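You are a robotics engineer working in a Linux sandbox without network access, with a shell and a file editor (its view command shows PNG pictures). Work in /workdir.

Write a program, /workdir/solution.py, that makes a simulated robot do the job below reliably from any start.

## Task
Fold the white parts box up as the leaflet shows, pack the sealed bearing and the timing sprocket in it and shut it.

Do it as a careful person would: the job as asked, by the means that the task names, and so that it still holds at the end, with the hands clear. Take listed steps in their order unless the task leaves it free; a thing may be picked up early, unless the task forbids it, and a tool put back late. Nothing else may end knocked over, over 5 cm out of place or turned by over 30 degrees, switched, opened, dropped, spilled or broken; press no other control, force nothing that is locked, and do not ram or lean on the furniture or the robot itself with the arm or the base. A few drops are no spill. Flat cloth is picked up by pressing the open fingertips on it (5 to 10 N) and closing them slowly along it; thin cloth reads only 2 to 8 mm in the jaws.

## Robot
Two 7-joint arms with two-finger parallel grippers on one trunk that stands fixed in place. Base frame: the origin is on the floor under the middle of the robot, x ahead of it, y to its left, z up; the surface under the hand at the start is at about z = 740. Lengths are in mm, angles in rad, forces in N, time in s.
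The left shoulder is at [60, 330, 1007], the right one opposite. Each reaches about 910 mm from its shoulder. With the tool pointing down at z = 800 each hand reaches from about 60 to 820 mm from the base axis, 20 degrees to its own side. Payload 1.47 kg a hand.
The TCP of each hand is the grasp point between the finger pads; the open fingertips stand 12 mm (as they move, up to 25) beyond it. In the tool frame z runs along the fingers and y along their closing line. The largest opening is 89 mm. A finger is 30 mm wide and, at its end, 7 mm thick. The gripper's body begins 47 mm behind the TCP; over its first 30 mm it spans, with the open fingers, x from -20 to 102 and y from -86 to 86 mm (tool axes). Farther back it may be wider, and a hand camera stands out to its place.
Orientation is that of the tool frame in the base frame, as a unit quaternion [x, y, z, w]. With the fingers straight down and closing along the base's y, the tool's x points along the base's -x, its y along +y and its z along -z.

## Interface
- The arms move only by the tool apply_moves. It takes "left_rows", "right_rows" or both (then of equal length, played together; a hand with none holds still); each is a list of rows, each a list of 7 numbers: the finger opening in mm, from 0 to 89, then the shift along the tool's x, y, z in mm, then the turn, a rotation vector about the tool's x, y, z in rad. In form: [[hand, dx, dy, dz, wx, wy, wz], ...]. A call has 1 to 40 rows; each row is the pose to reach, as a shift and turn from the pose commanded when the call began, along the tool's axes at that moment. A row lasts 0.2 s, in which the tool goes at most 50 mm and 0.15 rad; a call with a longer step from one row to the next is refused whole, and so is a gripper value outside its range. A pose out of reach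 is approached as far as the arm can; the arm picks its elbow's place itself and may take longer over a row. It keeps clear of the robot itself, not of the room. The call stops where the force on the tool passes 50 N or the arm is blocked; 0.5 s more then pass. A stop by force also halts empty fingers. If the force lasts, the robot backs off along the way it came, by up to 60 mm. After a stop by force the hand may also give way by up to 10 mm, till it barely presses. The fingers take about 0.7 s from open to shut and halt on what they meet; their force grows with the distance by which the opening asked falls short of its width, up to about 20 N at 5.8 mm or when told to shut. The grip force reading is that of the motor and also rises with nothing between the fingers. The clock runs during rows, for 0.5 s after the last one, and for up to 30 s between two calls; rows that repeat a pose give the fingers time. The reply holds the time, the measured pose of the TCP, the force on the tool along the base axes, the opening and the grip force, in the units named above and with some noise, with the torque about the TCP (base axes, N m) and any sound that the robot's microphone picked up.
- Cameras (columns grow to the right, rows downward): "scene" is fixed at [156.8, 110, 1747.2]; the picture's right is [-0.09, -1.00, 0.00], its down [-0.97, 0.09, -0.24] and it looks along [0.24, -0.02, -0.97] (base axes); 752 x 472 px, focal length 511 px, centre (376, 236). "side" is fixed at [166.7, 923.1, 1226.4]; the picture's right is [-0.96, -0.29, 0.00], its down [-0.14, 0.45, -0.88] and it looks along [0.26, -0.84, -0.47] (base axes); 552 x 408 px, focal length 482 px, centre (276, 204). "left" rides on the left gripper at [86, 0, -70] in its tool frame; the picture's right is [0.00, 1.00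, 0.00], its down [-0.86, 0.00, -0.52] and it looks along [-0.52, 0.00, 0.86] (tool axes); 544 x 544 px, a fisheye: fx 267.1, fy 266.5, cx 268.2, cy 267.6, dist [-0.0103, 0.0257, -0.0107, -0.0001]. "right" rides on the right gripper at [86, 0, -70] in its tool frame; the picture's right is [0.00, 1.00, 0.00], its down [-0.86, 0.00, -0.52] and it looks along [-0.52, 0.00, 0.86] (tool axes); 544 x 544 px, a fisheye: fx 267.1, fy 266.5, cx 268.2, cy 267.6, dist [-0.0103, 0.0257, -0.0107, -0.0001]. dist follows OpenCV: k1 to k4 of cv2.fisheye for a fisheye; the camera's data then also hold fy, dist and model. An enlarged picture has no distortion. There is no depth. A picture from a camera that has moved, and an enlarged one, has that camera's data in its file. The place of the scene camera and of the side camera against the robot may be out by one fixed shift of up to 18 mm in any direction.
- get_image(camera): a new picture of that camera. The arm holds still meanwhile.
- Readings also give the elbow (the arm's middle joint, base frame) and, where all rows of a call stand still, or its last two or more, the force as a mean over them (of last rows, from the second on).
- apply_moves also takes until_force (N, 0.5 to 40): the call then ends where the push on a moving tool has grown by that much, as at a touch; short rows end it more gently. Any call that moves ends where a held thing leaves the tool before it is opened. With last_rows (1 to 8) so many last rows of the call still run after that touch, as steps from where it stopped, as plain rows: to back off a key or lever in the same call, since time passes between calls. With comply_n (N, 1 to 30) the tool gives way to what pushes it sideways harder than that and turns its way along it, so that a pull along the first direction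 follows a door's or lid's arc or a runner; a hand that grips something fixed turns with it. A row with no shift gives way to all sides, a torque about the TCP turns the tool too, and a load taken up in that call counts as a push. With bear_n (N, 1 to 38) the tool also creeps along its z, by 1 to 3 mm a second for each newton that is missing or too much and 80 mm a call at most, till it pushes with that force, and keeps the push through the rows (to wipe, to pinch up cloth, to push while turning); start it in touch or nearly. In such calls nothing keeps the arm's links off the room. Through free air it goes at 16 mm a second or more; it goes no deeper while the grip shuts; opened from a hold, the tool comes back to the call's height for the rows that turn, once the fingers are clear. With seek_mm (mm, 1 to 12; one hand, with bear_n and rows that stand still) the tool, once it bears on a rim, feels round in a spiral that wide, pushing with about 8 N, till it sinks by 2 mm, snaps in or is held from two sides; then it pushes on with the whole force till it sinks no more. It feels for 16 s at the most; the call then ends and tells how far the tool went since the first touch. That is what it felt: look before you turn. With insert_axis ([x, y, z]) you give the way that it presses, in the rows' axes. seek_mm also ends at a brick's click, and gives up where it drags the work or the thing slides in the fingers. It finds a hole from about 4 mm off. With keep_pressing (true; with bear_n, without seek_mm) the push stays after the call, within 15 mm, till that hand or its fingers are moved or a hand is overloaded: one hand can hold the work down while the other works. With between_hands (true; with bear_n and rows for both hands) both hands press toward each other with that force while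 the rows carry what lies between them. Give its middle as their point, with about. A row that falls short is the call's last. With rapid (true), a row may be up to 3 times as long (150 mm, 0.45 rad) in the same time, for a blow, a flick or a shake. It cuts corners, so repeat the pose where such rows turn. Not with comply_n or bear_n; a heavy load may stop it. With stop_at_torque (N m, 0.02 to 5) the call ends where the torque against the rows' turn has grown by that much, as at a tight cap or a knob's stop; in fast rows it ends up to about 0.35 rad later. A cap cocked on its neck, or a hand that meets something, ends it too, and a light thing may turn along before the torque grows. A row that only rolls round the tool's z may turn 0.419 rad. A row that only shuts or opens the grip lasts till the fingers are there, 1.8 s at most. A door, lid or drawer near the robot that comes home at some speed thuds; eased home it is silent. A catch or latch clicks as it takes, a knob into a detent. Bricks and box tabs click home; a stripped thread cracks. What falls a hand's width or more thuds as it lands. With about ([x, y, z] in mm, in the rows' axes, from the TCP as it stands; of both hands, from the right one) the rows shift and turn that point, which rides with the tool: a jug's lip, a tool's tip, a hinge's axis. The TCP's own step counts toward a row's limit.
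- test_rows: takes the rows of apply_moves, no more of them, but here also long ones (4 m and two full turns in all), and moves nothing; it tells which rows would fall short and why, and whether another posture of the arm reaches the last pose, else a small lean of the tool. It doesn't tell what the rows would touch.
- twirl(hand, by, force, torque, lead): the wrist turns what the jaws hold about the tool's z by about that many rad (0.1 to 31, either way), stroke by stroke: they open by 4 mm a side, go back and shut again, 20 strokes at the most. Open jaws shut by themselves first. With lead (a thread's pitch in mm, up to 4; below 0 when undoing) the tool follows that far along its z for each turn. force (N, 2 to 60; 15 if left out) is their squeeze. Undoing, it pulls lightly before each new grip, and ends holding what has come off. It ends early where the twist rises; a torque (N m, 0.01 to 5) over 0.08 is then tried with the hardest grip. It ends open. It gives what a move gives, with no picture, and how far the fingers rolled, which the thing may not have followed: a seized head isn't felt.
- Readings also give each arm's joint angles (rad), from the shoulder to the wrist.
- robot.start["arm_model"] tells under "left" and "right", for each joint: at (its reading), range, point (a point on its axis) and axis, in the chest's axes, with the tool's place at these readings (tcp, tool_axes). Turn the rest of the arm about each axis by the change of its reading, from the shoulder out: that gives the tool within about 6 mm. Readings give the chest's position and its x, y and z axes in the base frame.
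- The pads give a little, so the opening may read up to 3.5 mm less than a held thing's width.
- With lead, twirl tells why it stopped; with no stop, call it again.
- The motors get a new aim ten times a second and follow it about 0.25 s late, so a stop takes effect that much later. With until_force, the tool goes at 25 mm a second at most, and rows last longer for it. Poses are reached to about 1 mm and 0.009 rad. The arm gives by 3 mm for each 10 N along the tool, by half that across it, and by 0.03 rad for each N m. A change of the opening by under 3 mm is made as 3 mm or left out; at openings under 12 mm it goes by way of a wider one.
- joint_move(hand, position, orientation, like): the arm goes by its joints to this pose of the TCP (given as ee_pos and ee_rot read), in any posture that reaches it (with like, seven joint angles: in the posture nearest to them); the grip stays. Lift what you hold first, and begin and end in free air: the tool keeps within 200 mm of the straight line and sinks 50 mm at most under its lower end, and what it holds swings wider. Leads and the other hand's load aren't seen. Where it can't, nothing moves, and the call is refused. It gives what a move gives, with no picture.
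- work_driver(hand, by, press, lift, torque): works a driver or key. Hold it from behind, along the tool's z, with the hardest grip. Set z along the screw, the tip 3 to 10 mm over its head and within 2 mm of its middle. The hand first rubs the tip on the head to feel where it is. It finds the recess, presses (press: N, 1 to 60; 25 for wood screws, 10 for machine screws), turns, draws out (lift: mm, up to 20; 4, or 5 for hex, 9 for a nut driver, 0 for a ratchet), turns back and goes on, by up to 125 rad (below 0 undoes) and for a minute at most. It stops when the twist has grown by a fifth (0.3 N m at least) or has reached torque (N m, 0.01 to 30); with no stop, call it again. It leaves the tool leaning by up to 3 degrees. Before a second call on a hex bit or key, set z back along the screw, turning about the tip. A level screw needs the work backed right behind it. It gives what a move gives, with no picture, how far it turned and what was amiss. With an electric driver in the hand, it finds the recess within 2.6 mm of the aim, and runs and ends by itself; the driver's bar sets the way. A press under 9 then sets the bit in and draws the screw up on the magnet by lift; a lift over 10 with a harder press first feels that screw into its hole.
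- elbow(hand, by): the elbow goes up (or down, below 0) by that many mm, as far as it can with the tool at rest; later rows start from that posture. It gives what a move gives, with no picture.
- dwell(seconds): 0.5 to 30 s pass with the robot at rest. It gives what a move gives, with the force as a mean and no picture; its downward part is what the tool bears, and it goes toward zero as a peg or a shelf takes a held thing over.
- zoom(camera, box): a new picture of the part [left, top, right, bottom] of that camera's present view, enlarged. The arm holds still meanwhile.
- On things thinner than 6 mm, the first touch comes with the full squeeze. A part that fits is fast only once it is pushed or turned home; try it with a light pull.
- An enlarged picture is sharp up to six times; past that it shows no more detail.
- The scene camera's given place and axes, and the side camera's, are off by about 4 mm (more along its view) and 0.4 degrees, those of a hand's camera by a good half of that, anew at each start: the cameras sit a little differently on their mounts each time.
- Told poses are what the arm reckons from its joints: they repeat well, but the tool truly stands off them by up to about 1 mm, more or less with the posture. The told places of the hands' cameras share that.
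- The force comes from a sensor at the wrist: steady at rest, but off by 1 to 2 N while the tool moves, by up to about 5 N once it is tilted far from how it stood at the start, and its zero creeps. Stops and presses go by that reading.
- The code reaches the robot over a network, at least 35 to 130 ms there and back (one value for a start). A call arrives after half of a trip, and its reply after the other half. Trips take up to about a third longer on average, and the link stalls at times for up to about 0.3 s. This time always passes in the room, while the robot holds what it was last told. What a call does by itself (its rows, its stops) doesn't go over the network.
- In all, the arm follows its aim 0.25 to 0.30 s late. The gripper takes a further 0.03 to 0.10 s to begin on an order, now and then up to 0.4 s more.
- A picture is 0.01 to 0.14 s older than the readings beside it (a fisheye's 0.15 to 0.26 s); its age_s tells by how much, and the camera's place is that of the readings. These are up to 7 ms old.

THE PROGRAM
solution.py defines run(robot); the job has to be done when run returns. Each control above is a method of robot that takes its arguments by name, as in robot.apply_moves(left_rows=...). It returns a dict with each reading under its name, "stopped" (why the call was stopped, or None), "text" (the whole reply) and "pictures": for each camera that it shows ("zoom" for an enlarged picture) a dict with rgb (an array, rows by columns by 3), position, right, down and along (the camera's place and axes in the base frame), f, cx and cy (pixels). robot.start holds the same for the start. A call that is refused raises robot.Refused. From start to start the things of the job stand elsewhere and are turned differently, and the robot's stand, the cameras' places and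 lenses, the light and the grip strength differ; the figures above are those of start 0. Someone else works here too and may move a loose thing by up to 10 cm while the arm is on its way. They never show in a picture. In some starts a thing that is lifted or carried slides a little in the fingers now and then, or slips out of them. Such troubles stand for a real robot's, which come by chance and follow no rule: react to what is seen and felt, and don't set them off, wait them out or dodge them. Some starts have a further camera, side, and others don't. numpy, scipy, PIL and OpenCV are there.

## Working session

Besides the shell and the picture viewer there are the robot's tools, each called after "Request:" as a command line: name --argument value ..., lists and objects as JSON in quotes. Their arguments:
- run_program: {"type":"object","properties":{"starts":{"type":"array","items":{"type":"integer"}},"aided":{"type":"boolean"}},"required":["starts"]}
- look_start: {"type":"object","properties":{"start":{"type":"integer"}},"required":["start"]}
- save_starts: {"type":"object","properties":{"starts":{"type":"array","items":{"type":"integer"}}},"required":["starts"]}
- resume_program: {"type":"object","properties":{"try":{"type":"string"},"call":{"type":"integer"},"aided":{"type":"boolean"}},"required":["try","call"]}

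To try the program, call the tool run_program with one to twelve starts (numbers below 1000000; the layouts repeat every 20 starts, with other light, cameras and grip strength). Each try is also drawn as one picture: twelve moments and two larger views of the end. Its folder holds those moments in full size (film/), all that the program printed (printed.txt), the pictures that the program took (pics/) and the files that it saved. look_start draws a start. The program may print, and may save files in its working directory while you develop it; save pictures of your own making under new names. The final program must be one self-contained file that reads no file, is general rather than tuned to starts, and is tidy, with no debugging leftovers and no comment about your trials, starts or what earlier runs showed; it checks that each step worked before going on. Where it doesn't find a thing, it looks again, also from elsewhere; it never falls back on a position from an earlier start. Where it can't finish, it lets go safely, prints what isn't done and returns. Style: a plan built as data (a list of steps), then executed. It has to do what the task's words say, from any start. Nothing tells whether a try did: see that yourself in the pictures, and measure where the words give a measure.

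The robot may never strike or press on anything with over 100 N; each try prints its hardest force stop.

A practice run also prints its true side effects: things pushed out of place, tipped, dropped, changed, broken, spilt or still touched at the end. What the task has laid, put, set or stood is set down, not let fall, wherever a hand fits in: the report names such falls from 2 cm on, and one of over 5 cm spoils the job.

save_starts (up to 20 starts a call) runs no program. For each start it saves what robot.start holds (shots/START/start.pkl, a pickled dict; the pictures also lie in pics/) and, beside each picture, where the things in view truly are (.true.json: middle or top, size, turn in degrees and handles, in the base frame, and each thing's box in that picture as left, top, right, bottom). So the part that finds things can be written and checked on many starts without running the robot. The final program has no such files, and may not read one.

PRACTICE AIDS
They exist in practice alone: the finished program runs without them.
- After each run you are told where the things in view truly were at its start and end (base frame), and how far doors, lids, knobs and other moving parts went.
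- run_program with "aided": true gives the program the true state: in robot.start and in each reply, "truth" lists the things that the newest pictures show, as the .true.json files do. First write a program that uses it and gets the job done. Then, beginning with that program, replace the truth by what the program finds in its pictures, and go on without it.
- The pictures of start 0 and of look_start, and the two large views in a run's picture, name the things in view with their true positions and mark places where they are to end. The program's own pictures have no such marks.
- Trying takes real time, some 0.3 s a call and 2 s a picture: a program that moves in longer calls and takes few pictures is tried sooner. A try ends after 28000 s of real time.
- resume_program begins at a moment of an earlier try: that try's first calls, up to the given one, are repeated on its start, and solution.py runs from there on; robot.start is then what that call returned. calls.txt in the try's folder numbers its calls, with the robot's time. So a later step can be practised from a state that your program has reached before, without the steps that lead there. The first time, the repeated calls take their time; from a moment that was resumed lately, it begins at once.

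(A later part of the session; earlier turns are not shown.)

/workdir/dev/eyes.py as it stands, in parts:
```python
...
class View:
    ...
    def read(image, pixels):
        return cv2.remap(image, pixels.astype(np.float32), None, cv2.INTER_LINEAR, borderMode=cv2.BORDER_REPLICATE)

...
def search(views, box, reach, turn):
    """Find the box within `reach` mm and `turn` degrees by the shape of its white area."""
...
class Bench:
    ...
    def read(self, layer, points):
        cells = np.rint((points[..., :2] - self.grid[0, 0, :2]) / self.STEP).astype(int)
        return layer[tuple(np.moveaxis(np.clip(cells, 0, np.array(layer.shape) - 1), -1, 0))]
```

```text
truly, parts that move: white parts box right side turns from 90 (shut) to 0 (open) degrees: 0 at the start, 0 to 143.5 on the way, 89.4 at the end; white parts box right back ear turns from 90 (shut) to 0 (open) degrees: 0 at the start, -20.4 to 171.7 on the way, 89.5 at the end; white parts box back wall turns from 90 (shut) to 0 (open) degrees: -0 at the start, -0.1 to 90 on the way, 87.6 at the end; white parts box right front ear turns from 90 (shut) to 0 (open) degrees: -0 at the start, -20.4 to 170.5 on the way, 89.6 at the end; white parts box front wall turns from 90 (shut) to 0 (open) degrees: -0 at the start, -0 to 90.5 on the way, 89.4 at the end; white parts box wall top turns from 90 (shut) to 0 (open) degrees: -0 at the start, -0 to 89.2 on the way, 86.5 at the end; white parts box left side turns from 90 (shut) to 0 (open) degrees: 0 at the start, 0 to 145.4 on the way, 89.4 at the end; white parts box inner wall turns from 90 (shut) to 0 (open) degrees: 0 at the start, 0 to 108.4 on the way, 92.7 at the end
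TROUBLE fold the near wing : a move was cut short (stopped in row 4 (left hand): the force on the tool passed its limit at 50 N (the readings are from after the stop); the commanded pose is now the me
The box is folded, packed and shut.

start 95: the program ran to its end; ended at 1235 s after 671 calls; force stops 0; side effects: none; picture: runs/079_start95/film.png
truly, at the start (base frame, mm): white parts box middle [406.0, 133.0, 741.0], turned -5.0 degrees; sealed bearing middle [494.0, -111.0, 749.0], turned -134.0 degrees; white parts box inside top [407.0, 134.0, 743.0], turned -5.0 degrees; timing sprocket middle [576.0, -114.0, 750.0], turned 164.0 degrees; white parts box inner wall middle [391.0, -41.0, 741.0], turned to 0.0 degrees (shut 90.0, open 0.0); white parts box wall top middle [393.0, -13.0, 741.0], turned to -0.0 degrees (shut 90.0, open 0.0); white parts box right front ear middle [507.0, 6.0, 741.0], turned to -0.0 degrees (shut 90.0, open 0.0); white parts box front wall middle [396.0, 16.0, 741.0], turned to -0.0 degrees (shut 90.0, open 0.0); white parts box back wall middle [417.0, 250.0, 741.0], turned to -0.0 degrees (shut 90.0, open 0.0); white parts box right side middle [518.0, 123.0, 741.0], turned to 0.0 degrees (shut 90.0, open 0.0); white parts box right back ear middle [528.0, 239.0, 741.0], turned to 0.0 degrees (shut 90.0, open 0.0); white parts box left side middle [295.0, 143.0, 741.0], turned to 0.0 degrees (shut 90.0, open 0.0); white parts box left back ear middle [305.0, 259.0, 741.0], turned to 0.0 degrees (shut 90.0, open 0.0); white parts box left front ear middle [284.0, 26.0, 741.0], turned to -0.0 degrees (shut 90.0, open 0.0); white parts box lid middle [427.0, 361.0, 741.0], turned to 0.0 degrees (shut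 90.0, open 0.0); white parts box right lid wing middle [529.0, 355.0, 741.0], turned to 0.0 degrees (shut 90.0, open 0.0)
truly, at the end (base frame, mm): white parts box middle [450.0, -90.0, 741.0], turned 0.0 degrees; sealed bearing middle [417.0, -91.0, 752.0], turned -118.0 degrees; white parts box inside top [450.0, -88.0, 743.0], turned 0.0 degrees; timing sprocket middle [485.0, -89.0, 753.0], turned 179.0 degrees; white parts box wall top middle [451.0, -179.0, 793.0], turned to 89.6 degrees (shut 90.0, open 0.0); white parts box left front ear middle [394.0, -179.0, 767.0], turned to 89.6 degrees (shut 90.0, open 0.0); white parts box lid flap middle [451.0, -170.0, 770.0], turned to 86.9 degrees (shut 90.0, open 0.0); white parts box front wall middle [451.0, -182.0, 767.0], turned to 89.4 degrees (shut 90.0, open 0.0); white parts box inner wall middle [451.0, -175.0, 767.0], turned to 89.6 degrees (shut 90.0, open 0.0); white parts box lid middle [450.0, -83.0, 792.0], turned to 92.8 degrees (shut 90.0, open 0.0); white parts box left lid wing middle [371.0, -87.0, 772.0], turned to 96.4 degrees (shut 90.0, open 0.0); white parts box left side middle [364.0, -91.0, 767.0], turned to 89.4 degrees (shut 90.0, open 0.0); white parts box right front ear middle [509.0, -178.0, 767.0], turned to 89.6 degrees (shut 90.0, open 0.0); white parts box right lid wing middle [530.0, -86.0, 772.0], turned to 97.8 degrees (shut 90.0, open 0.0); white parts box right side middle [537.0, -90.0, 767.0], turned to 89.3 degrees (shut 90.0, open 0.0); white parts box left back ear middle [392.0, -2.0, 767.0], turned to 89.4 degrees (shut 90.0, open 0.0)
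truly, parts that move: white parts box inner wall turns from 90 (shut) to 0 (open) degrees: 0 at the start, 0 to 108.3 on the way, 89.6 at the end; white parts box wall top turns from 90 (shut) to 0 (open) degrees: -0 at the start, -0 to 98.4 on the way, 89.6 at the end; white parts box right front ear turns from 90 (shut) to 0 (open) degrees: -0 at the start, -21.5 to 171.8 on the way, 89.6 at the end; white parts box front wall turns from 90 (shut) to 0 (open) degrees: -0 at the start, -0 to 90.8 on the way, 89.4 at the end; white parts box back wall turns from 90 (shut) to 0 (open) degrees: -0 at the start, -0.1 to 89.6 on the way, 87.6 at the end; white parts box right side turns from 90 (shut) to 0 (open) degrees: 0 at the start, 0 to 143.9 on the way, 89.3 at the end; white parts box right back ear turns from 90 (shut) to 0 (open) degrees: 0 at the start, -21.4 to 169.3 on the way, 89.4 at the end; white parts box left side turns from 90 (shut) to 0 (open) degrees: 0 at the start, 0 to 144.3 on the way, 89.4 at the end
TROUBLE pack the bearing : a move was cut short (stopped in row 6 (right hand): the held thing left the tool; the commanded pose is now the measured one)
The box is folded, packed and shut.

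start 96: the program ran to its end; ended at 1203 s after 648 calls; force stops 0; side effects: none; picture: runs/079_start96/film.png
truly, at the start (base frame, mm): white parts box middle [564.0, 100.0, 741.0], turned -2.0 degrees; sealed bearing middle [410.0, -139.0, 749.0], turned -41.0 degrees; white parts box inside top [564.0, 102.0, 743.0], turned -2.0 degrees; timing sprocket middle [536.0, -243.0, 750.0], turned -106.0 degrees; white parts box left side middle [452.0, 103.0, 741.0], turned to 0.0 degrees (shut 90.0, open 0.0); white parts box left back ear middle [456.0, 220.0, 741.0], turned to 0.0 degrees (shut 90.0, open 0.0); white parts box left front ear middle [449.0, -14.0, 741.0], turned to -0.0 degrees (shut 90.0, open 0.0); white parts box inner wall middle [559.0, -75.0, 741.0], turned to 0.0 degrees (shut 90.0, open 0.0); white parts box wall top middle [560.0, -46.0, 741.0], turned to -0.0 degrees (shut 90.0, open 0.0); white parts box back wall middle [568.0, 217.0, 741.0], turned to -0.0 degrees (shut 90.0, open 0.0); white parts box front wall middle [561.0, -17.0, 741.0], turned to -0.0 degrees (shut 90.0, open 0.0); white parts box left lid wing middle [469.0, 335.0, 741.0], turned to 0.0 degrees (shut 90.0, open 0.0); white parts box right front ear middle [673.0, -21.0, 741.0], turned to -0.0 degrees (shut 90.0, open 0.0); white parts box lid middle [571.0, 329.0, 741.0], turned to 0.0 degrees (shut 90.0, open 0.0); white parts box right side middle [676.0, 96.0, 741.0], turned to 0.0 degrees (shut 90.0, open 0.0)
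truly, at the end (base frame, mm): white parts box middle [484.0, -91.0, 741.0], turned 0.0 degrees; sealed bearing middle [451.0, -91.0, 752.0], turned 14.0 degrees; white parts box inside top [484.0, -90.0, 743.0], turned 0.0 degrees; timing sprocket middle [520.0, -91.0, 753.0], turned -47.0 degrees; white parts box wall top middle [485.0, -180.0, 793.0], turned to 89.8 degrees (shut 90.0, open 0.0); white parts box left front ear middle [427.0, -180.0, 767.0], turned to 89.6 degrees (shut 90.0, open 0.0); white parts box lid flap middle [485.0, -172.0, 769.0], turned to 86.7 degrees (shut 90.0, open 0.0); white parts box front wall middle [485.0, -183.0, 767.0], turned to 89.4 degrees (shut 90.0, open 0.0); white parts box inner wall middle [485.0, -176.0, 767.0], turned to 89.4 degrees (shut 90.0, open 0.0); white parts box lid middle [484.0, -84.0, 791.0], turned to 93.0 degrees (shut 90.0, open 0.0); white parts box left lid wing middle [404.0, -88.0, 772.0], turned to 95.8 degrees (shut 90.0, open 0.0); white parts box left side middle [398.0, -92.0, 767.0], turned to 89.5 degrees (shut 90.0, open 0.0); white parts box right front ear middle [542.0, -180.0, 767.0], turned to 89.6 degrees (shut 90.0, open 0.0); white parts box right lid wing middle [564.0, -87.0, 772.0], turned to 97.6 degrees (shut 90.0, open 0.0); white parts box right side middle [571.0, -91.0, 767.0], turned to 89.4 degrees (shut 90.0, open 0.0); white parts box left back ear middle [426.0, -3.0, 767.0], turned to 89.4 degrees (shut 90.0, open 0.0)
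truly, parts that move: white parts box left side turns from 90 (shut) to 0 (open) degrees: 0 at the start, 0 to 145 on the way, 89.5 at the end; white parts box left back ear turns from 90 (shut) to 0 (open) degrees: 0 at the start, -24.6 to 170.8 on the way, 89.4 at the end; white parts box left front ear turns from 90 (shut) to 0 (open) degrees: -0 at the start, -24.7 to 170.5 on the way, 89.6 at the end; white parts box inner wall turns from 90 (shut) to 0 (open) degrees: 0 at the start, 0 to 107.8 on the way, 89.4 at the end; white parts box wall top turns from 90 (shut) to 0 (open) degrees: -0 at the start, -0 to 98.3 on the way, 89.8 at the end; white parts box back wall turns from 90 (shut) to 0 (open) degrees: -0 at the start, -0.1 to 89.3 on the way, 87.6 at the end; white parts box front wall turns from 90 (shut) to 0 (open) degrees: -0 at the start, -0 to 90.9 on the way, 89.4 at the end; white parts box left lid wing turns from 90 (shut) to 0 (open) degrees: 0 at the start, 0 to 169 on the way, 95.8 at the end
TROUBLE shut the lid : the box has been moved
The box is folded, packed and shut.

start 97: the program ran to its end; ended at 1181 s after 633 calls; force stops 0; side effects: none; picture: runs/079_start97/film.png
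truly, at the start (base frame, mm): white parts box middle [504.0, 113.0, 741.0], turned -19.0 degrees; sealed bearing middle [416.0, -100.0, 749.0], turned -39.0 degrees; white parts box inside top [505.0, 115.0, 743.0], turned -19.0 degrees; timing sprocket middle [602.0, -87.0, 750.0], turned -48.0 degrees; white parts box back wall middle [543.0, 224.0, 741.0], turned to -0.0 degrees (shut 90.0, open 0.0); white parts box right back ear middle [649.0, 186.0, 741.0], turned to 0.0 degrees (shut 90.0, open 0.0); white parts box left back ear middle [437.0, 260.0, 741.0], turned to 0.0 degrees (shut 90.0, open 0.0); white parts box lid middle [580.0, 329.0, 741.0], turned to 0.0 degrees (shut 90.0, open 0.0); white parts box right side middle [610.0, 76.0, 741.0], turned to 0.0 degrees (shut 90.0, open 0.0); white parts box left side middle [398.0, 150.0, 741.0], turned to 0.0 degrees (shut 90.0, open 0.0); white parts box right lid wing middle [677.0, 299.0, 741.0], turned to 0.0 degrees (shut 90.0, open 0.0); white parts box left lid wing middle [485.0, 366.0, 741.0], turned to 0.0 degrees (shut 90.0, open 0.0); white parts box front wall middle [466.0, 2.0, 741.0], turned to -0.0 degrees (shut 90.0, open 0.0); white parts box inner wall middle [447.0, -52.0, 741.0], turned to 0.0 degrees (shut 90.0, open 0.0); leaflet middle [830.0, 259.0, 873.0], turned -89.0 degrees; white parts box right front ear middle [571.0, -35.0, 741.0], turned to -0.0 degrees (shut 90.0, open 0.0)
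truly, at the end (base frame, mm): white parts box middle [482.0, -92.0, 741.0], turned 0.0 degrees; sealed bearing middle [449.0, -90.0, 752.0], turned 16.0 degrees; white parts box inside top [482.0, -90.0, 743.0], turned 0.0 degrees; timing sprocket middle [516.0, -90.0, 753.0], turned -40.0 degrees; white parts box wall top middle [481.0, -180.0, 793.0], turned to 88.0 degrees (shut 90.0, open 0.0); white parts box left front ear middle [424.0, -180.0, 767.0], turned to 89.6 degrees (shut 90.0, open 0.0); white parts box front wall middle [481.0, -183.0, 767.0], turned to 89.4 degrees (shut 90.0, open 0.0); white parts box lid flap middle [481.0, -172.0, 769.0], turned to 86.5 degrees (shut 90.0, open 0.0); white parts box inner wall middle [481.0, -176.0, 768.0], turned to 91.2 degrees (shut 90.0, open 0.0); white parts box lid middle [482.0, -85.0, 791.0], turned to 93.2 degrees (shut 90.0, open 0.0); white parts box left lid wing middle [402.0, -87.0, 771.0], turned to 96.1 degrees (shut 90.0, open 0.0); white parts box left side middle [395.0, -91.0, 767.0], turned to 89.4 degrees (shut 90.0, open 0.0); white parts box right front ear middle [539.0, -180.0, 767.0], turned to 89.6 degrees (shut 90.0, open 0.0); white parts box right lid wing middle [561.0, -88.0, 771.0], turned to 97.6 degrees (shut 90.0, open 0.0); white parts box right side middle [569.0, -92.0, 767.0], turned to 89.4 degrees (shut 90.0, open 0.0); white parts box left back ear middle [424.0, -3.0, 767.0], turned to 89.6 degrees (shut 90.0, open 0.0)
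truly, parts that move: white parts box back wall turns from 90 (shut) to 0 (open) degrees: -0 at the start, -0.1 to 89.4 on the way, 87.6 at the end; white parts box right back ear turns from 90 (shut) to 0 (open) degrees: 0 at the start, -20.3 to 170.3 on the way, 89.5 at the end; white parts box left back ear turns from 90 (shut) to 0 (open) degrees: 0 at the start, -23.1 to 170.7 on the way, 89.6 at the end; white parts box lid turns from 90 (shut) to 0 (open) degrees: 0 at the start, -1.7 to 93.2 on the way, 93.2 at the end; white parts box right side turns from 90 (shut) to 0 (open) degrees: 0 at the start, 0 to 143.5 on the way, 89.4 at the end; white parts box left side turns from 90 (shut) to 0 (open) degrees: 0 at the start, 0 to 144.5 on the way, 89.4 at the end; white parts box right lid wing turns from 90 (shut) to 0 (open) degrees: 0 at the start, 0 to 172 on the way, 97.6 at the end; white parts box left lid wing turns from 90 (shut) to 0 (open) degrees: 0 at the start, 0 to 170.1 on the way, 96.1 at the end
The box is folded, packed and shut.

start 99: the program ran to its end; ended at 1272 s after 698 calls; force stops 1, the hardest at 50 N; side effects: none; picture: runs/079_start99/film.png
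truly, at the start (base frame, mm): white parts box middle [501.0, 184.0, 741.0], turned 40.0 degrees; sealed bearing middle [444.0, -60.0, 749.0], turned 78.0 degrees; white parts box inside top [500.0, 185.0, 743.0], turned 40.0 degrees; timing sprocket middle [652.0, -184.0, 750.0], turned -47.0 degrees; white parts box back wall middle [427.0, 274.0, 741.0], turned to -0.0 degrees (shut 90.0, open 0.0); white parts box right back ear middle [513.0, 345.0, 741.0], turned to 0.0 degrees (shut 90.0, open 0.0); white parts box lid middle [355.0, 361.0, 741.0], turned to -0.0 degrees (shut 90.0, open 0.0); white parts box right lid wing middle [432.0, 428.0, 741.0], turned to 0.0 degrees (shut 90.0, open 0.0); white parts box left back ear middle [341.0, 202.0, 741.0], turned to 0.0 degrees (shut 90.0, open 0.0); white parts box left lid wing middle [274.0, 298.0, 741.0], turned to 0.0 degrees (shut 90.0, open 0.0); white parts box right side middle [588.0, 255.0, 741.0], turned to -0.0 degrees (shut 90.0, open 0.0); white parts box left side middle [415.0, 112.0, 741.0], turned to 0.0 degrees (shut 90.0, open 0.0); white parts box lid flap middle [287.0, 443.0, 741.0], turned to 0.0 degrees (shut 90.0, open 0.0); white parts box left front ear middle [490.0, 22.0, 741.0], turned to -0.0 degrees (shut 90.0, open 0.0); white parts box inner wall middle [613.0, 49.0, 741.0], turned to -0.0 degrees (shut 90.0, open 0.0); white parts box front wall middle [576.0, 94.0, 741.0], turned to -0.0 degrees (shut 90.0, open 0.0)
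truly, at the end (base frame, mm): white parts box middle [483.0, -91.0, 741.0], turned 1.0 degrees; sealed bearing middle [451.0, -91.0, 752.0], turned 142.0 degrees; white parts box inside top [483.0, -90.0, 743.0], turned 1.0 degrees; timing sprocket middle [518.0, -91.0, 753.0], turned -39.0 degrees; white parts box wall top middle [485.0, -180.0, 793.0], turned to 90.2 degrees (shut 90.0, open 0.0); white parts box left front ear middle [427.0, -181.0, 767.0], turned to 89.6 degrees (shut 90.0, open 0.0); white parts box lid flap middle [485.0, -172.0, 769.0], turned to 86.7 degrees (shut 90.0, open 0.0); white parts box front wall middle [485.0, -183.0, 767.0], turned to 89.4 degrees (shut 90.0, open 0.0); white parts box inner wall middle [485.0, -176.0, 767.0], turned to 89.0 degrees (shut 90.0, open 0.0); white parts box left lid wing middle [404.0, -89.0, 772.0], turned to 96.9 degrees (shut 90.0, open 0.0); white parts box lid middle [483.0, -84.0, 791.0], turned to 93.0 degrees (shut 90.0, open 0.0); white parts box left side middle [397.0, -93.0, 767.0], turned to 89.5 degrees (shut 90.0, open 0.0); white parts box right front ear middle [542.0, -179.0, 767.0], turned to 89.6 degrees (shut 90.0, open 0.0); white parts box right lid wing middle [563.0, -86.0, 772.0], turned to 97.7 degrees (shut 90.0, open 0.0); white parts box left back ear middle [424.0, -4.0, 767.0], turned to 89.4 degrees (shut 90.0, open 0.0); white parts box right side middle [570.0, -90.0, 767.0], turned to 89.4 degrees (shut 90.0, open 0.0)
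truly, parts that move: white parts box back wall turns from 90 (shut) to 0 (open) degrees: -0 at the start, -0.1 to 89.4 on the way, 87.6 at the end; white parts box right back ear turns from 90 (shut) to 0 (open) degrees: 0 at the start, -17.9 to 170.6 on the way, 89.4 at the end; white parts box lid turns from 90 (shut) to 0 (open) degrees: -0 at the start, -1.8 to 93 on the way, 93 at the end; white parts box right lid wing turns from 90 (shut) to 0 (open) degrees: 0 at the start, 0 to 172 on the way, 97.7 at the end; white parts box left back ear turns from 90 (shut) to 0 (open) degrees: 0 at the start, -24.2 to 171.3 on the way, 89.4 at the end; white parts box left lid wing turns from 90 (shut) to 0 (open) degrees: 0 at the start, 0 to 171.5 on the way, 96.9 at the end; white parts box right side turns from 90 (shut) to 0 (open) degrees: -0 at the start, -0 to 142.6 on the way, 89.4 at the end; white parts box left side turns from 90 (shut) to 0 (open) degrees: 0 at the start, 0 to 144.9 on the way, 89.5 at the end
TROUBLE fold the near wing : a move was cut short (stopped in row 4 (left hand): the force on the tool passed its limit at 50 N (the readings are from after the stop); the commanded pose is now the me
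TROUBLE pack the bearing : a move was cut short (stopped in row 3 (right hand): the held thing left the tool; the commanded pose is now the measured one)
TROUBLE shut the lid : the box has been moved
The box is folded, packed and shut.
```

```bash
cd /workdir/dev; ./rg 079_start80 | sed -n '/== raise/,$p' | grep -v "feel\|seat\|parts" | head -32; cat > /tmp/ti3.py <<'E'
import re,glob,sys
for f in sorted(glob.glob('/workdir/runs/%s*/log.txt'%sys.argv[1])):
    s=open(f).read()
    m=re.search(r'== raise the front wall(.*?)== roll',s,re.S)
    if not m: continue
    a=re.findall(r'true .*?(F=\S+ T=\S+ I=\S+)',m.group(1))
    ov=re.findall(r'(top|flat|hook) \|.*?R \[\s*\S+(.*?)\] F\[\s*\S+(.*?)\]',m.group(1))
    print(f.split('/')[3][9:],a,re.sub(' +',' ',' '.join(f'{x}[{y}|{z}]' for x,y,z in ov)))
E
python3 /tmp/ti3.py 079
```

```text
== raise the front wall t=451 call=256
 confirm 0.98 moved 0.5
 bench -0.5 [-0.1 2.7]
 touch [105.9 0.6] [2.9 -0.3]
 bite [105.7 -0.6] [5.4 1.9]
 bite [104.9 -0.4] [5.4 1.8]
 prise -2.9 [71.4 68.5] [4.7 1.9]
 top | R [0.1 -74.4 59.7] F[-1.8 -0.5 5.1] w0 |
 flat | R [-1.5 -74.4 51. ] F[3.6 -0.7 23.4] w0 |
 over | R [0.5 -32.6 56.6] F[0.7 -0.1 1.1] w0 |
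 hook | R [0.1 -38.5 25.6] F[0.9 2.8 1.9] w0 |
 true [457.8 15.8 2.9] S-=86 S+?84 Ef-=88 Ef+=88 F=46 T=46 I=29 b[52.7 -287.9 9. ] s[-201.7 -189.9 10. ] tilt 0
 seen [457.1 15.2 3. ] S-=86 S+=84 Ef-=89 Ef+=89 F=46 T=44 I=32 W+=1 agree 0.92
== roll the inner wall down till its tabs click t=524 call=296
 confirm 0.92 moved 1.1
 roll | R [0.3 -145.2 59.3] F[0.2 0.5 -0.5] w62 |
 roll | R [0.2 -120.9 61.4] F[0.3 -0. 0.3] w62 |
 roll | R [-0.1 -92.1 53.2] F[0.3 -0.4 0.6] w62 |
 roll | R [0.2 -86.3 49.4] F[-1.1 -8.6 1.3] w57 |
 roll | R [1. -75.9 28.2] F[-1.6 -7.7 4.6] w53 |
 roll | R [1. -75.7 24.4] F[0.2 -1.6 3.9] w50 |
 roll | R [0.7 -75.6 22.8] F[0.1 2.4 4.5] w48 |
 roll | R [0.7 -77.5 19.6] F[1.9 -1. 3. ] w48 |
TROUBLE roll the inner wall down till its tabs click : the inner wall has jammed between the jaws
 true [457.1 18.8 3.3] S-=86 S+?89 Ef-=89 Ef+=90 F=46 T=31 I=58 b[51.1 -291.2 9. ] s[-202.5 -191.3 10. ] tilt 0
 seen [456.8 18.2 3.1] S-=86 S+=84 Ef-=89 Ef+=89 F=44 T=45 I=48 W+=1 agree 0.90
 VISION ERR [-0.3 -0.6 -0.3] {'T': 14, 'I': -11}
 confirm 0.87 moved 0.7
 true [453.3 3.1 1.1] S-=85 S+=84 Ef-=89 Ef+=90 F=46 T=31 I=58 b[66.4 -273.5 9. ] s[-190.9 -183.5 10. ] tilt 0
 seen [452.7 2.8 1.2] S-=87 S+=84 Ef-=90 Ef+=89 F=43 T=45 I=48 W+=1 agree 0.88
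 VISION ERR [-0.6 -0.4 0.1] {'T': 14, 'I': -11}
 confirm 0.82 moved 0.7
80 ['F=46 T=46 I=29'] top[ -74.4 59.7| -0.5 5.1] flat[ -74.4 51. | -0.7 23.4] hook[ -38.5 25.6| 2.8 1.9]
82 ['F=46 T=47 I=25'] top[ -76.3 59.6| -0.9 4.4] flat[ -75.5 51.8| -0.8 23.9] hook[ -38. 26.4| 2.4 2.2]
89 ['F=46 T=46 I=25'] top[ -74.7 58.8| 0.4 5.2] flat[ -73.6 52. | -0.1 23.7] hook[ -36.8 25.3| 3.7 1.8]
90 ['F=49 T=53 I=17'] top[ -74.9 60. | -0.3 3.9] flat[ -74.1 51.7| -0.9 22.9] hook[ -39.1 25.4| 1.3 3.1]
91 ['F=52 T=54 I=14'] top[ -76.2 59.4| -2.7 4.8] flat[ -75.3 52.6| -1.8 23.8] hook[ -38.4 26.9| 1.9 4.2]
92 ['F=52 T=53 I=14'] top[ -76.9 59.9| -2.8 5.4] flat[ -75.8 52.8| 0.2 22.6] hook[ -38.7 26.9| 1.2 4.5]
93 ['F=46 T=46 I=28'] top[ -75.9 60. | -0. 4.7] flat[ -74.4 52.3| -1.9 24.5] hook[ -37.9 25.9| 1.7 2.4]
94 ['F=46 T=46 I=31'] top[ -75.6 59.4| 0.1 5. ] flat[ -74.9 52.2| 0.3 18.8] hook[ -37.9 25.8| 3.4 2.7]
95 ['F=52 T=54 I=14'] top[ -75.1 60.1| -3.2 5. ] flat[ -73.9 51.6| -1.1 21.7] hook[ -38.3 26.7| 1.4 4.3]
96 ['F=52 T=54 I=14'] top[ -75.8 60.2| -3.2 4. ] flat[ -74.7 52.3| -1.4 23.7] hook[ -39.1 26.8| 1.3 3.8]
97 ['F=48 T=52 I=16'] top[ -76.9 60. | -0.6 4.4] flat[ -76.3 51.7| -0.3 23.7] hook[ -38.4 26.3| 0.8 4.1]
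99 ['F=52 T=54 I=14'] top[ -76.3 59.5| -2.7 4.6] flat[ -74.9 52.8| -1.2 24.2] hook[ -38.3 26.8| 1. 4.1]
```

```bash
cd /workdir/dev; for s in 94 99; do ./lg 079_start$s 'fold the near wing' 'fold the far wing' 200 | grep -v "parts\|seen" | sed -n '1,/TROUBLE/p' | tail -9; done; for s in 90 93; do ./lg 079_start$s 'pack the sprocket' 'XXX' 190 | grep -v "seen sp\|low |" | head -12; done
```

```text
== fold the near wing t=662 call=380
 confirm 0.83 moved 1.4
 bear [-3.6 -4.8 4.3]
 bear [-3.7 -4.8 4.3]
 bear [-2.7 -4.8 3.7]
 MSG stopped in row 4 (left hand): the force on the tool passed its limit at 50 N (the readings are from after the stop); the commanded pose is now the measured one
 FAIL left [-147.3 236.3 0.5] [209.4 144.5 740.5 0.8 -0. 0.1 0. ] [0.4 -0.4 0.3] [0.7 -0.3 0.3 3.1 0.3 0.4 -2.4]
TROUBLE fold the near wing : a move was cut short (stopped in row 4 (left hand): the force on the tool passed its limit at 50 N (the readings are from after the stop); the commanded pose is now the me
== fold the near wing t=736 call=414
 confirm 0.74 moved 0.9
 bear [-4.1 -6.9 -1.3]
 bear [-3.5 -3. 3.3]
 MSG stopped in row 4 (left hand): the force on the tool passed its limit at 50 N (the readings are from after the stop); the commanded pose is now the measured one
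 FAIL left [-148.8 236. 0.5] [333. 145.9 740.5 0.8 -0. 0.1 0. ] [-0.1 -0.1 0.4] [0.5 0. 0.1 2.8 0. 0.4 -2.5]
TROUBLE fold the near wing : a move was cut short (stopped in row 4 (left hand): the force on the tool passed its limit at 50 N (the readings are from after the stop); the commanded pose is now the me
== pack the sprocket t=1039 call=571
 confirm 0.94 moved 2.2
 set 2 [-0.4 -0.1 3.1] 49.1
 true [483.3 -92.4 1.1] F=89 T=90 I=90 B?21 L=34 W-=97 W+=98 P=59 b[-33.3 2. 12. ] s[35.7 1.7 13. ] tilt 0
 seen [484.3 -90.2 1.1] F=88 T=84 I=87 B=21 L=39 W-=97 W+=98 P=58 agree 0.98
 VISION ERR [1. 2.2 0. ] {'T': -6, 'L': 5}
 parts b[-33.7 2. ] s[36.3 1.5] ['bearing', 'sprocket']
== shut the lid t=1077 call=597
 confirm 0.39 moved 2.4
TROUBLE shut the lid : the box has been moved
 true [483.3 -92.4 1.1] F=89 T=90 I=90 B?88 L=34 W-=97 W+=98 P=59 b[-33.3 2. 12. ] s[35.7 1.7 13. ] tilt 0
 seen [484.3 -90. 1.1] F=88 T=84 I=87 B=21 L=40 W-=97 W+=98 P=57 agree 0.99
== pack the sprocket t=978 call=550
 confirm 0.95 moved 1.5
 set 2 [0.1 -0.3 3.8] 49.3
 true [510.7 -90.4 -0.4] F=89 T=89 I=91 B?22 L=33 W-=98 W+=98 P=59 b[-32.7 -0.9 12. ] s[36.3 -0.4 13. ] tilt 0
 seen [512.3 -90.4 -0.2] F=90 T=85 I=87 B=22 L=36 W-=98 W+=98 P=58 agree 0.97
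 parts b[-33.8 0.1] s[36.4 -0. ] ['bearing', 'sprocket']
== shut the lid t=1018 call=577
 confirm 0.51 moved 1.7
TROUBLE shut the lid : the box has been moved
 true [510.7 -90.4 -0.4] F=89 T=89 I=91 B?88 L=33 W-=98 W+=98 P=59 b[-32.7 -0.9 12. ] s[36.3 -0.4 13. ] tilt 0
 seen [512.3 -90.1 -0.2] F=90 T=85 I=87 B=21 L=37 W-=98 W+=98 P=58 agree 0.95
 VISION ERR [1.7 0.2 0.3] {'L': 4}
```

```bash
cd /workdir; ls; ls dev; wc -l dev/*.py; ls runs | tail -30
```

```text
dev
dev_054
dev_055
dev_061
dev_final_a
final_a.py
pics
runs
shots
solution.py
start0
tab.py
v
core.py
dbg.py
ed.py
eyes.py
job.py
lg
lgg
lib.py
mk
mkfinal
mock.py
model.py
mont.py
old
ops.py
rect.py
rg
rl.py
stat.py
tr.py
tt.py
vlib.py
x1.py
x2.py
x3.py
x4.py
x5.py
x6.py
  245 dev/core.py
  112 dev/dbg.py
    5 dev/ed.py
  272 dev/eyes.py
  645 dev/job.py
  101 dev/lib.py
   48 dev/mock.py
  123 dev/model.py
   19 dev/mont.py
  173 dev/ops.py
   11 dev/rect.py
   22 dev/rl.py
   11 dev/stat.py
   19 dev/tr.py
   24 dev/tt.py
   38 dev/vlib.py
   26 dev/x1.py
   11 dev/x2.py
    7 dev/x3.py
   10 dev/x4.py
    9 dev/x5.py
   46 dev/x6.py
 1977 total
072_start76
073_start76
074_start73
074_start76
074_start78
074_start80
074_start81
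074_start82
074_start83
074_start84
074_start85
074_start86
074_start87
074_start88
075_start80
076_start80
077_start80
078_start80
079_start80
079_start82
079_start89
079_start90
079_start91
079_start92
079_start93
079_start94
079_start95
079_start96
079_start97
079_start99
```

```bash
cd /workdir/dev; cat core.py
```

```text
"""Fold the white parts box, pack the sealed bearing and the timing sprocket, and shut it."""

from contextlib import suppress
from dataclasses import dataclass, field
from functools import partial
from typing import Callable

import cv2
import numpy as np
from scipy.spatial.transform import Rotation

HANDS = ("left", "right")
UP = np.array([0.0, 0.0, 1.0])
DOWN = np.diag([-1.0, 1.0, -1.0])
TABLE_Z = 740.0
TIP = np.array([0.0, 0.0, 24.0])    # end of the shut fingers, in the tool frame
FINGER = 15.0                       # half the width of a finger
JOINT_STIFFNESS = np.array([550.0, 500.0, 550.0, 1000.0, 600.0, 500.0, 300.0])  # N m / rad


class Failed(Exception):
    """A step did not do what it should."""


class Slipped(Failed):
    """What the jaws held has left them."""


def vec(*values):
    return np.array(values, float)


def rot_z(degrees):
    return Rotation.from_euler("z", degrees, degrees=True).as_matrix()


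# A pose is seven numbers: the end of the shut fingers (x, y, z), the hand's yaw (unwrapped,
# degrees), how far the wrist leans toward +x and +y (degrees), and the opening of the jaws.

def orientation(pose):
    lean = Rotation.from_rotvec([-pose[5], pose[4], 0.0], degrees=True).as_matrix()
    return lean @ rot_z(pose[3]) @ DOWN


def tcp_of(pose):
    return pose[:3] - orientation(pose) @ TIP


def shifted(pose, by):
    return np.r_[pose[:3] + by, pose[3:]]


def changed(pose, z=None, gap=None):
    pose = pose.copy()
    if z is not None:
        pose[2] = z
    if gap is not None:
        pose[6] = gap
    return pose


def finger_rise(gap):
    """How much shorter the fingers are at this opening than when shut."""
    return 54.3 - np.sqrt(55.0 ** 2 - (gap / 2 - 9.0) ** 2)


class Arm:
    """Kinematics of one arm, from the robot's own description of it."""

    def __init__(self, start, hand):
        model = start["arm_model"][hand]
        axes, origin = np.array(start["chest axes"]).T, np.array(start["chest position"])
        self.zero = np.array(model["at"])
        self.points = np.array(model["point"]) @ axes.T + origin
        self.axes = np.array(model["axis"]) @ axes.T
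        self.tcp = axes @ model["tcp"] + origin
        self.tool = Rotation.from_matrix(axes @ np.array(model["tool_axes"]).T).as_matrix()

    def forward(self, joints):
        """Fingertip, orientation and the fingertip's Jacobian at these joint angles."""
        turn, shift, points, axes = np.eye(3), np.zeros(3), [], []
        steps = Rotation.from_rotvec(self.axes * (joints - self.zero)[:, None]).as_matrix()
        for step, point, axis in zip(steps, self.points, self.axes):
            points.append(turn @ point + shift)
            axes.append(turn @ axis)
            shift = shift + turn @ (point - step @ point)
            turn = turn @ step
        tip = turn @ (self.tcp + self.tool @ TIP) + shift
        return tip, turn @ self.tool, np.vstack([np.cross(axes, tip - points).T, np.transpose(axes)])

    def upright_posture(self, pose):
        """Joint angles for the pose with the elbow straight above the arm's line."""
        joints = vec(0.2, 0.0, 0.0, 2.0, 0.0, 1.2, np.radians(abs(pose[3])) - 2.9)
        free, scale = [0, 1, 3, 4, 5, 6], vec(1, 1, 1, 300, 300, 300)
        for _ in range(40):
            tip, turn, jacobian = self.forward(joints)
            error = np.r_[pose[:3] - tip, Rotation.from_matrix(orientation(pose) @ turn.T).as_rotvec()]
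            step = np.linalg.lstsq(jacobian[:, free] * scale[:, None], error * scale, rcond=None)[0]
            joints[free] += np.clip(step, -0.3, 0.3)
        return joints


class Rig:
    """Both arms: moves through poses and keeps track of what they were told."""

    def __init__(self, robot):
        self.robot, self.reading, self.clicks = robot, robot.start, 0
        self.arms = {hand: Arm(robot.start, hand) for hand in HANDS}
        self.zero = {hand: np.zeros(3) for hand in HANDS}
        self.aim = {hand: vec(0, 0, 0, 0, 0, 0, min(89.0, robot.start[hand + "_width"])) for hand in HANDS}
        for hand in HANDS:
            self.aim[hand] = self.pose(hand)

    def note(self, reply):
        if "left_ee_pos" in reply:
            self.reading = reply
        self.clicks += sum(line.count("click") for line in reply["text"].splitlines() if line.startswith("heard"))
        return reply

    def picture(self, hand):
        return self.note(self.robot.get_image(camera=hand))["pictures"][hand]

    def wait(self, seconds):
        if seconds:
            self.note(self.robot.dwell(seconds=seconds))

    def pose(self, hand):
        """The measured pose, with the opening that was asked for."""
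        turn = Rotation.from_quat(self.reading[hand + "_ee_rot"]).as_matrix()
        back = -turn[:, 2]
        lean = back[:2] * np.degrees(np.arctan2(np.hypot(*back[:2]), back[2])) / max(np.hypot(*back[:2]), 1e-9)
        flat = orientation(vec(0, 0, 0, 0, *lean)).T @ turn
        yaw, told = -np.degrees(np.arctan2(flat[1, 0], flat[0, 0])), self.aim[hand]
        yaw += 360 * np.round((told[3] - yaw) / 360)
        return np.r_[self.reading[hand + "_ee_pos"] + turn @ TIP, yaw, lean, told[6]]

    def width(self, hand):
        return self.reading[hand + "_width"]

    def force(self, hand):
        return np.array(self.reading[hand + "_contact_force"]) - self.zero[hand]

    def tare(self, hand):
        self.zero[hand] = np.array(self.reading[hand + "_contact_force"])

    def give(self, hand, force):
        """How far the fingertips yield to this force."""
        jacobian = self.arms[hand].forward(np.array(self.reading[hand + "_joint angles"]))[2][:3]
        return jacobian @ (jacobian.T @ force / JOINT_STIFFNESS) / 1000

    def steps(self, hand, way, speed):
        """The way cut into poses that lie one row apart."""
        poses = [self.aim[hand]]
        for goal in way:
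            last = poses[-1]
            only_rolls = not np.any(np.r_[(goal - last)[:3], goal[4:6], last[4:6]])
            turn = abs(goal[3] - last[3]) / (2.5 if only_rolls else 1) + np.hypot(*(goal - last)[4:6])
            far = max(np.linalg.norm(goal[:3] - last[:3]), np.linalg.norm(tcp_of(goal) - tcp_of(last)))
            count = max(1, int(np.ceil(max(far / (0.2 * speed), turn / 7.5) - 1e-6)))
            poses += list(np.linspace(last, goal, count + 1)[1:])
        return poses[1:]

    def rows(self, hand, poses):
        origin, axes = tcp_of(self.aim[hand]), orientation(self.aim[hand]).T
        return [[float(pose[6]), *(axes @ (tcp_of(pose) - origin)).tolist(),
                 *Rotation.from_matrix(axes @ orientation(pose)).as_rotvec().tolist()] for pose in poses]

    def move(self, ways, speed=200.0, rest=0):
        """Move each hand through its list of poses, then stand for `rest` rows."""
        steps = {hand: self.steps(hand, way, speed) for hand, way in ways.items()}
        count = max(map(len, steps.values())) + rest
        for poses in steps.values():
            poses += [poses[-1]] * (count - len(poses))
        first = 0
        while first < count:
            size = 40
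            for hand, poses in steps.items():
                turned = [abs(pose[3] - self.aim[hand][3]) > 150 for pose in poses[first:first + 40]]
                size = min(size, turned.index(True) if any(turned) else 40)
            parts = {hand: poses[first:first + size] for hand, poses in steps.items()}
            reply = self.note(self.robot.apply_moves(**{hand + "_rows": self.rows(hand, part)
                                                        for hand, part in parts.items()}))
            for hand, part in parts.items():
                self.aim[hand] = part[-1]
            self.check(reply, parts)
            first += size

    def check(self, reply, hands):
        """Give up the move if it was stopped or fell short."""
        short = [hand for hand in hands if np.linalg.norm(self.pose(hand)[:3] - self.aim[hand][:3])
                 > 5 + 1.5 * np.linalg.norm(self.force(hand))
                 or abs(self.pose(hand)[3] - self.aim[hand][3]) > 6]
        if reply["stopped"] or short:
            for hand in HANDS if reply["stopped"] else short:
                self.aim[hand] = self.pose(hand)
            why = reply["stopped"] or "out of reach"
            raise (Slipped if "left the tool" in why else Failed)(f"a move was cut short ({why})")

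    def go(self, hand, *way, **options):
        self.move({hand: list(way)}, **options)

    def grip(self, hand, gap, rest=5):
        self.go(hand, changed(self.aim[hand], gap=gap), rest=rest)

    def rise(self, hands, height):
        """Take the load off without dragging anything, then go straight up to this height over the bench."""
        self.move({hand: [shifted(self.pose(hand), UP * 4)] for hand in hands}, speed=40.0)
        self.move({hand: [changed(self.aim[hand], z=max(self.aim[hand][2], TABLE_Z + height))] for hand in hands})

    def straighten(self, hand, pose):
        """Go to a pose high in free air with the elbow upright."""
        self.note(self.robot.joint_move(
            hand=hand, position=tcp_of(pose).tolist(), like=self.arms[hand].upright_posture(pose).tolist(),
            orientation=Rotation.from_matrix(orientation(pose)).as_quat().tolist()))
        self.aim[hand] = changed(pose, gap=self.aim[hand][6])

    def bear(self, wants, speed=20.0, tries=3, within=1.5):
        """Lean on things: each hand goes to its pose and on until it feels its force."""
        aims = {hand: shifted(pose, -self.give(hand, force)) for hand, (pose, force) in wants.items()}
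        for _ in range(tries):
            self.move({hand: [aim] for hand, aim in aims.items()}, speed=speed, rest=2)
            misses = {hand: force - self.force(hand) for hand, (_, force) in wants.items()}
            worst = max(np.abs(miss).max() for miss in misses.values())
            LOG('bear', *misses.values())
            if worst < within:
                break
            aims = {hand: shifted(aims[hand], -self.give(hand, miss)) for hand, miss in misses.items()}
        return worst


class Frame:
    """The blank's own axes: origin on the table under the middle of its floor, y toward the lid."""

    def __init__(self, x, y, yaw):
        self.origin, self.yaw, self.axes = vec(x, y, TABLE_Z), yaw, rot_z(yaw)

    def point(self, local):
        return self.origin + np.asarray(local, float) @ self.axes.T

    def local(self, point):
        return (np.asarray(point)[..., :3] - self.origin) @ self.axes

    def pose(self, local, yaw, lean=(0, 0), gap=0.0):
        return np.r_[self.point(local), yaw + self.yaw, self.axes[:2, :2] @ lean, gap]
```

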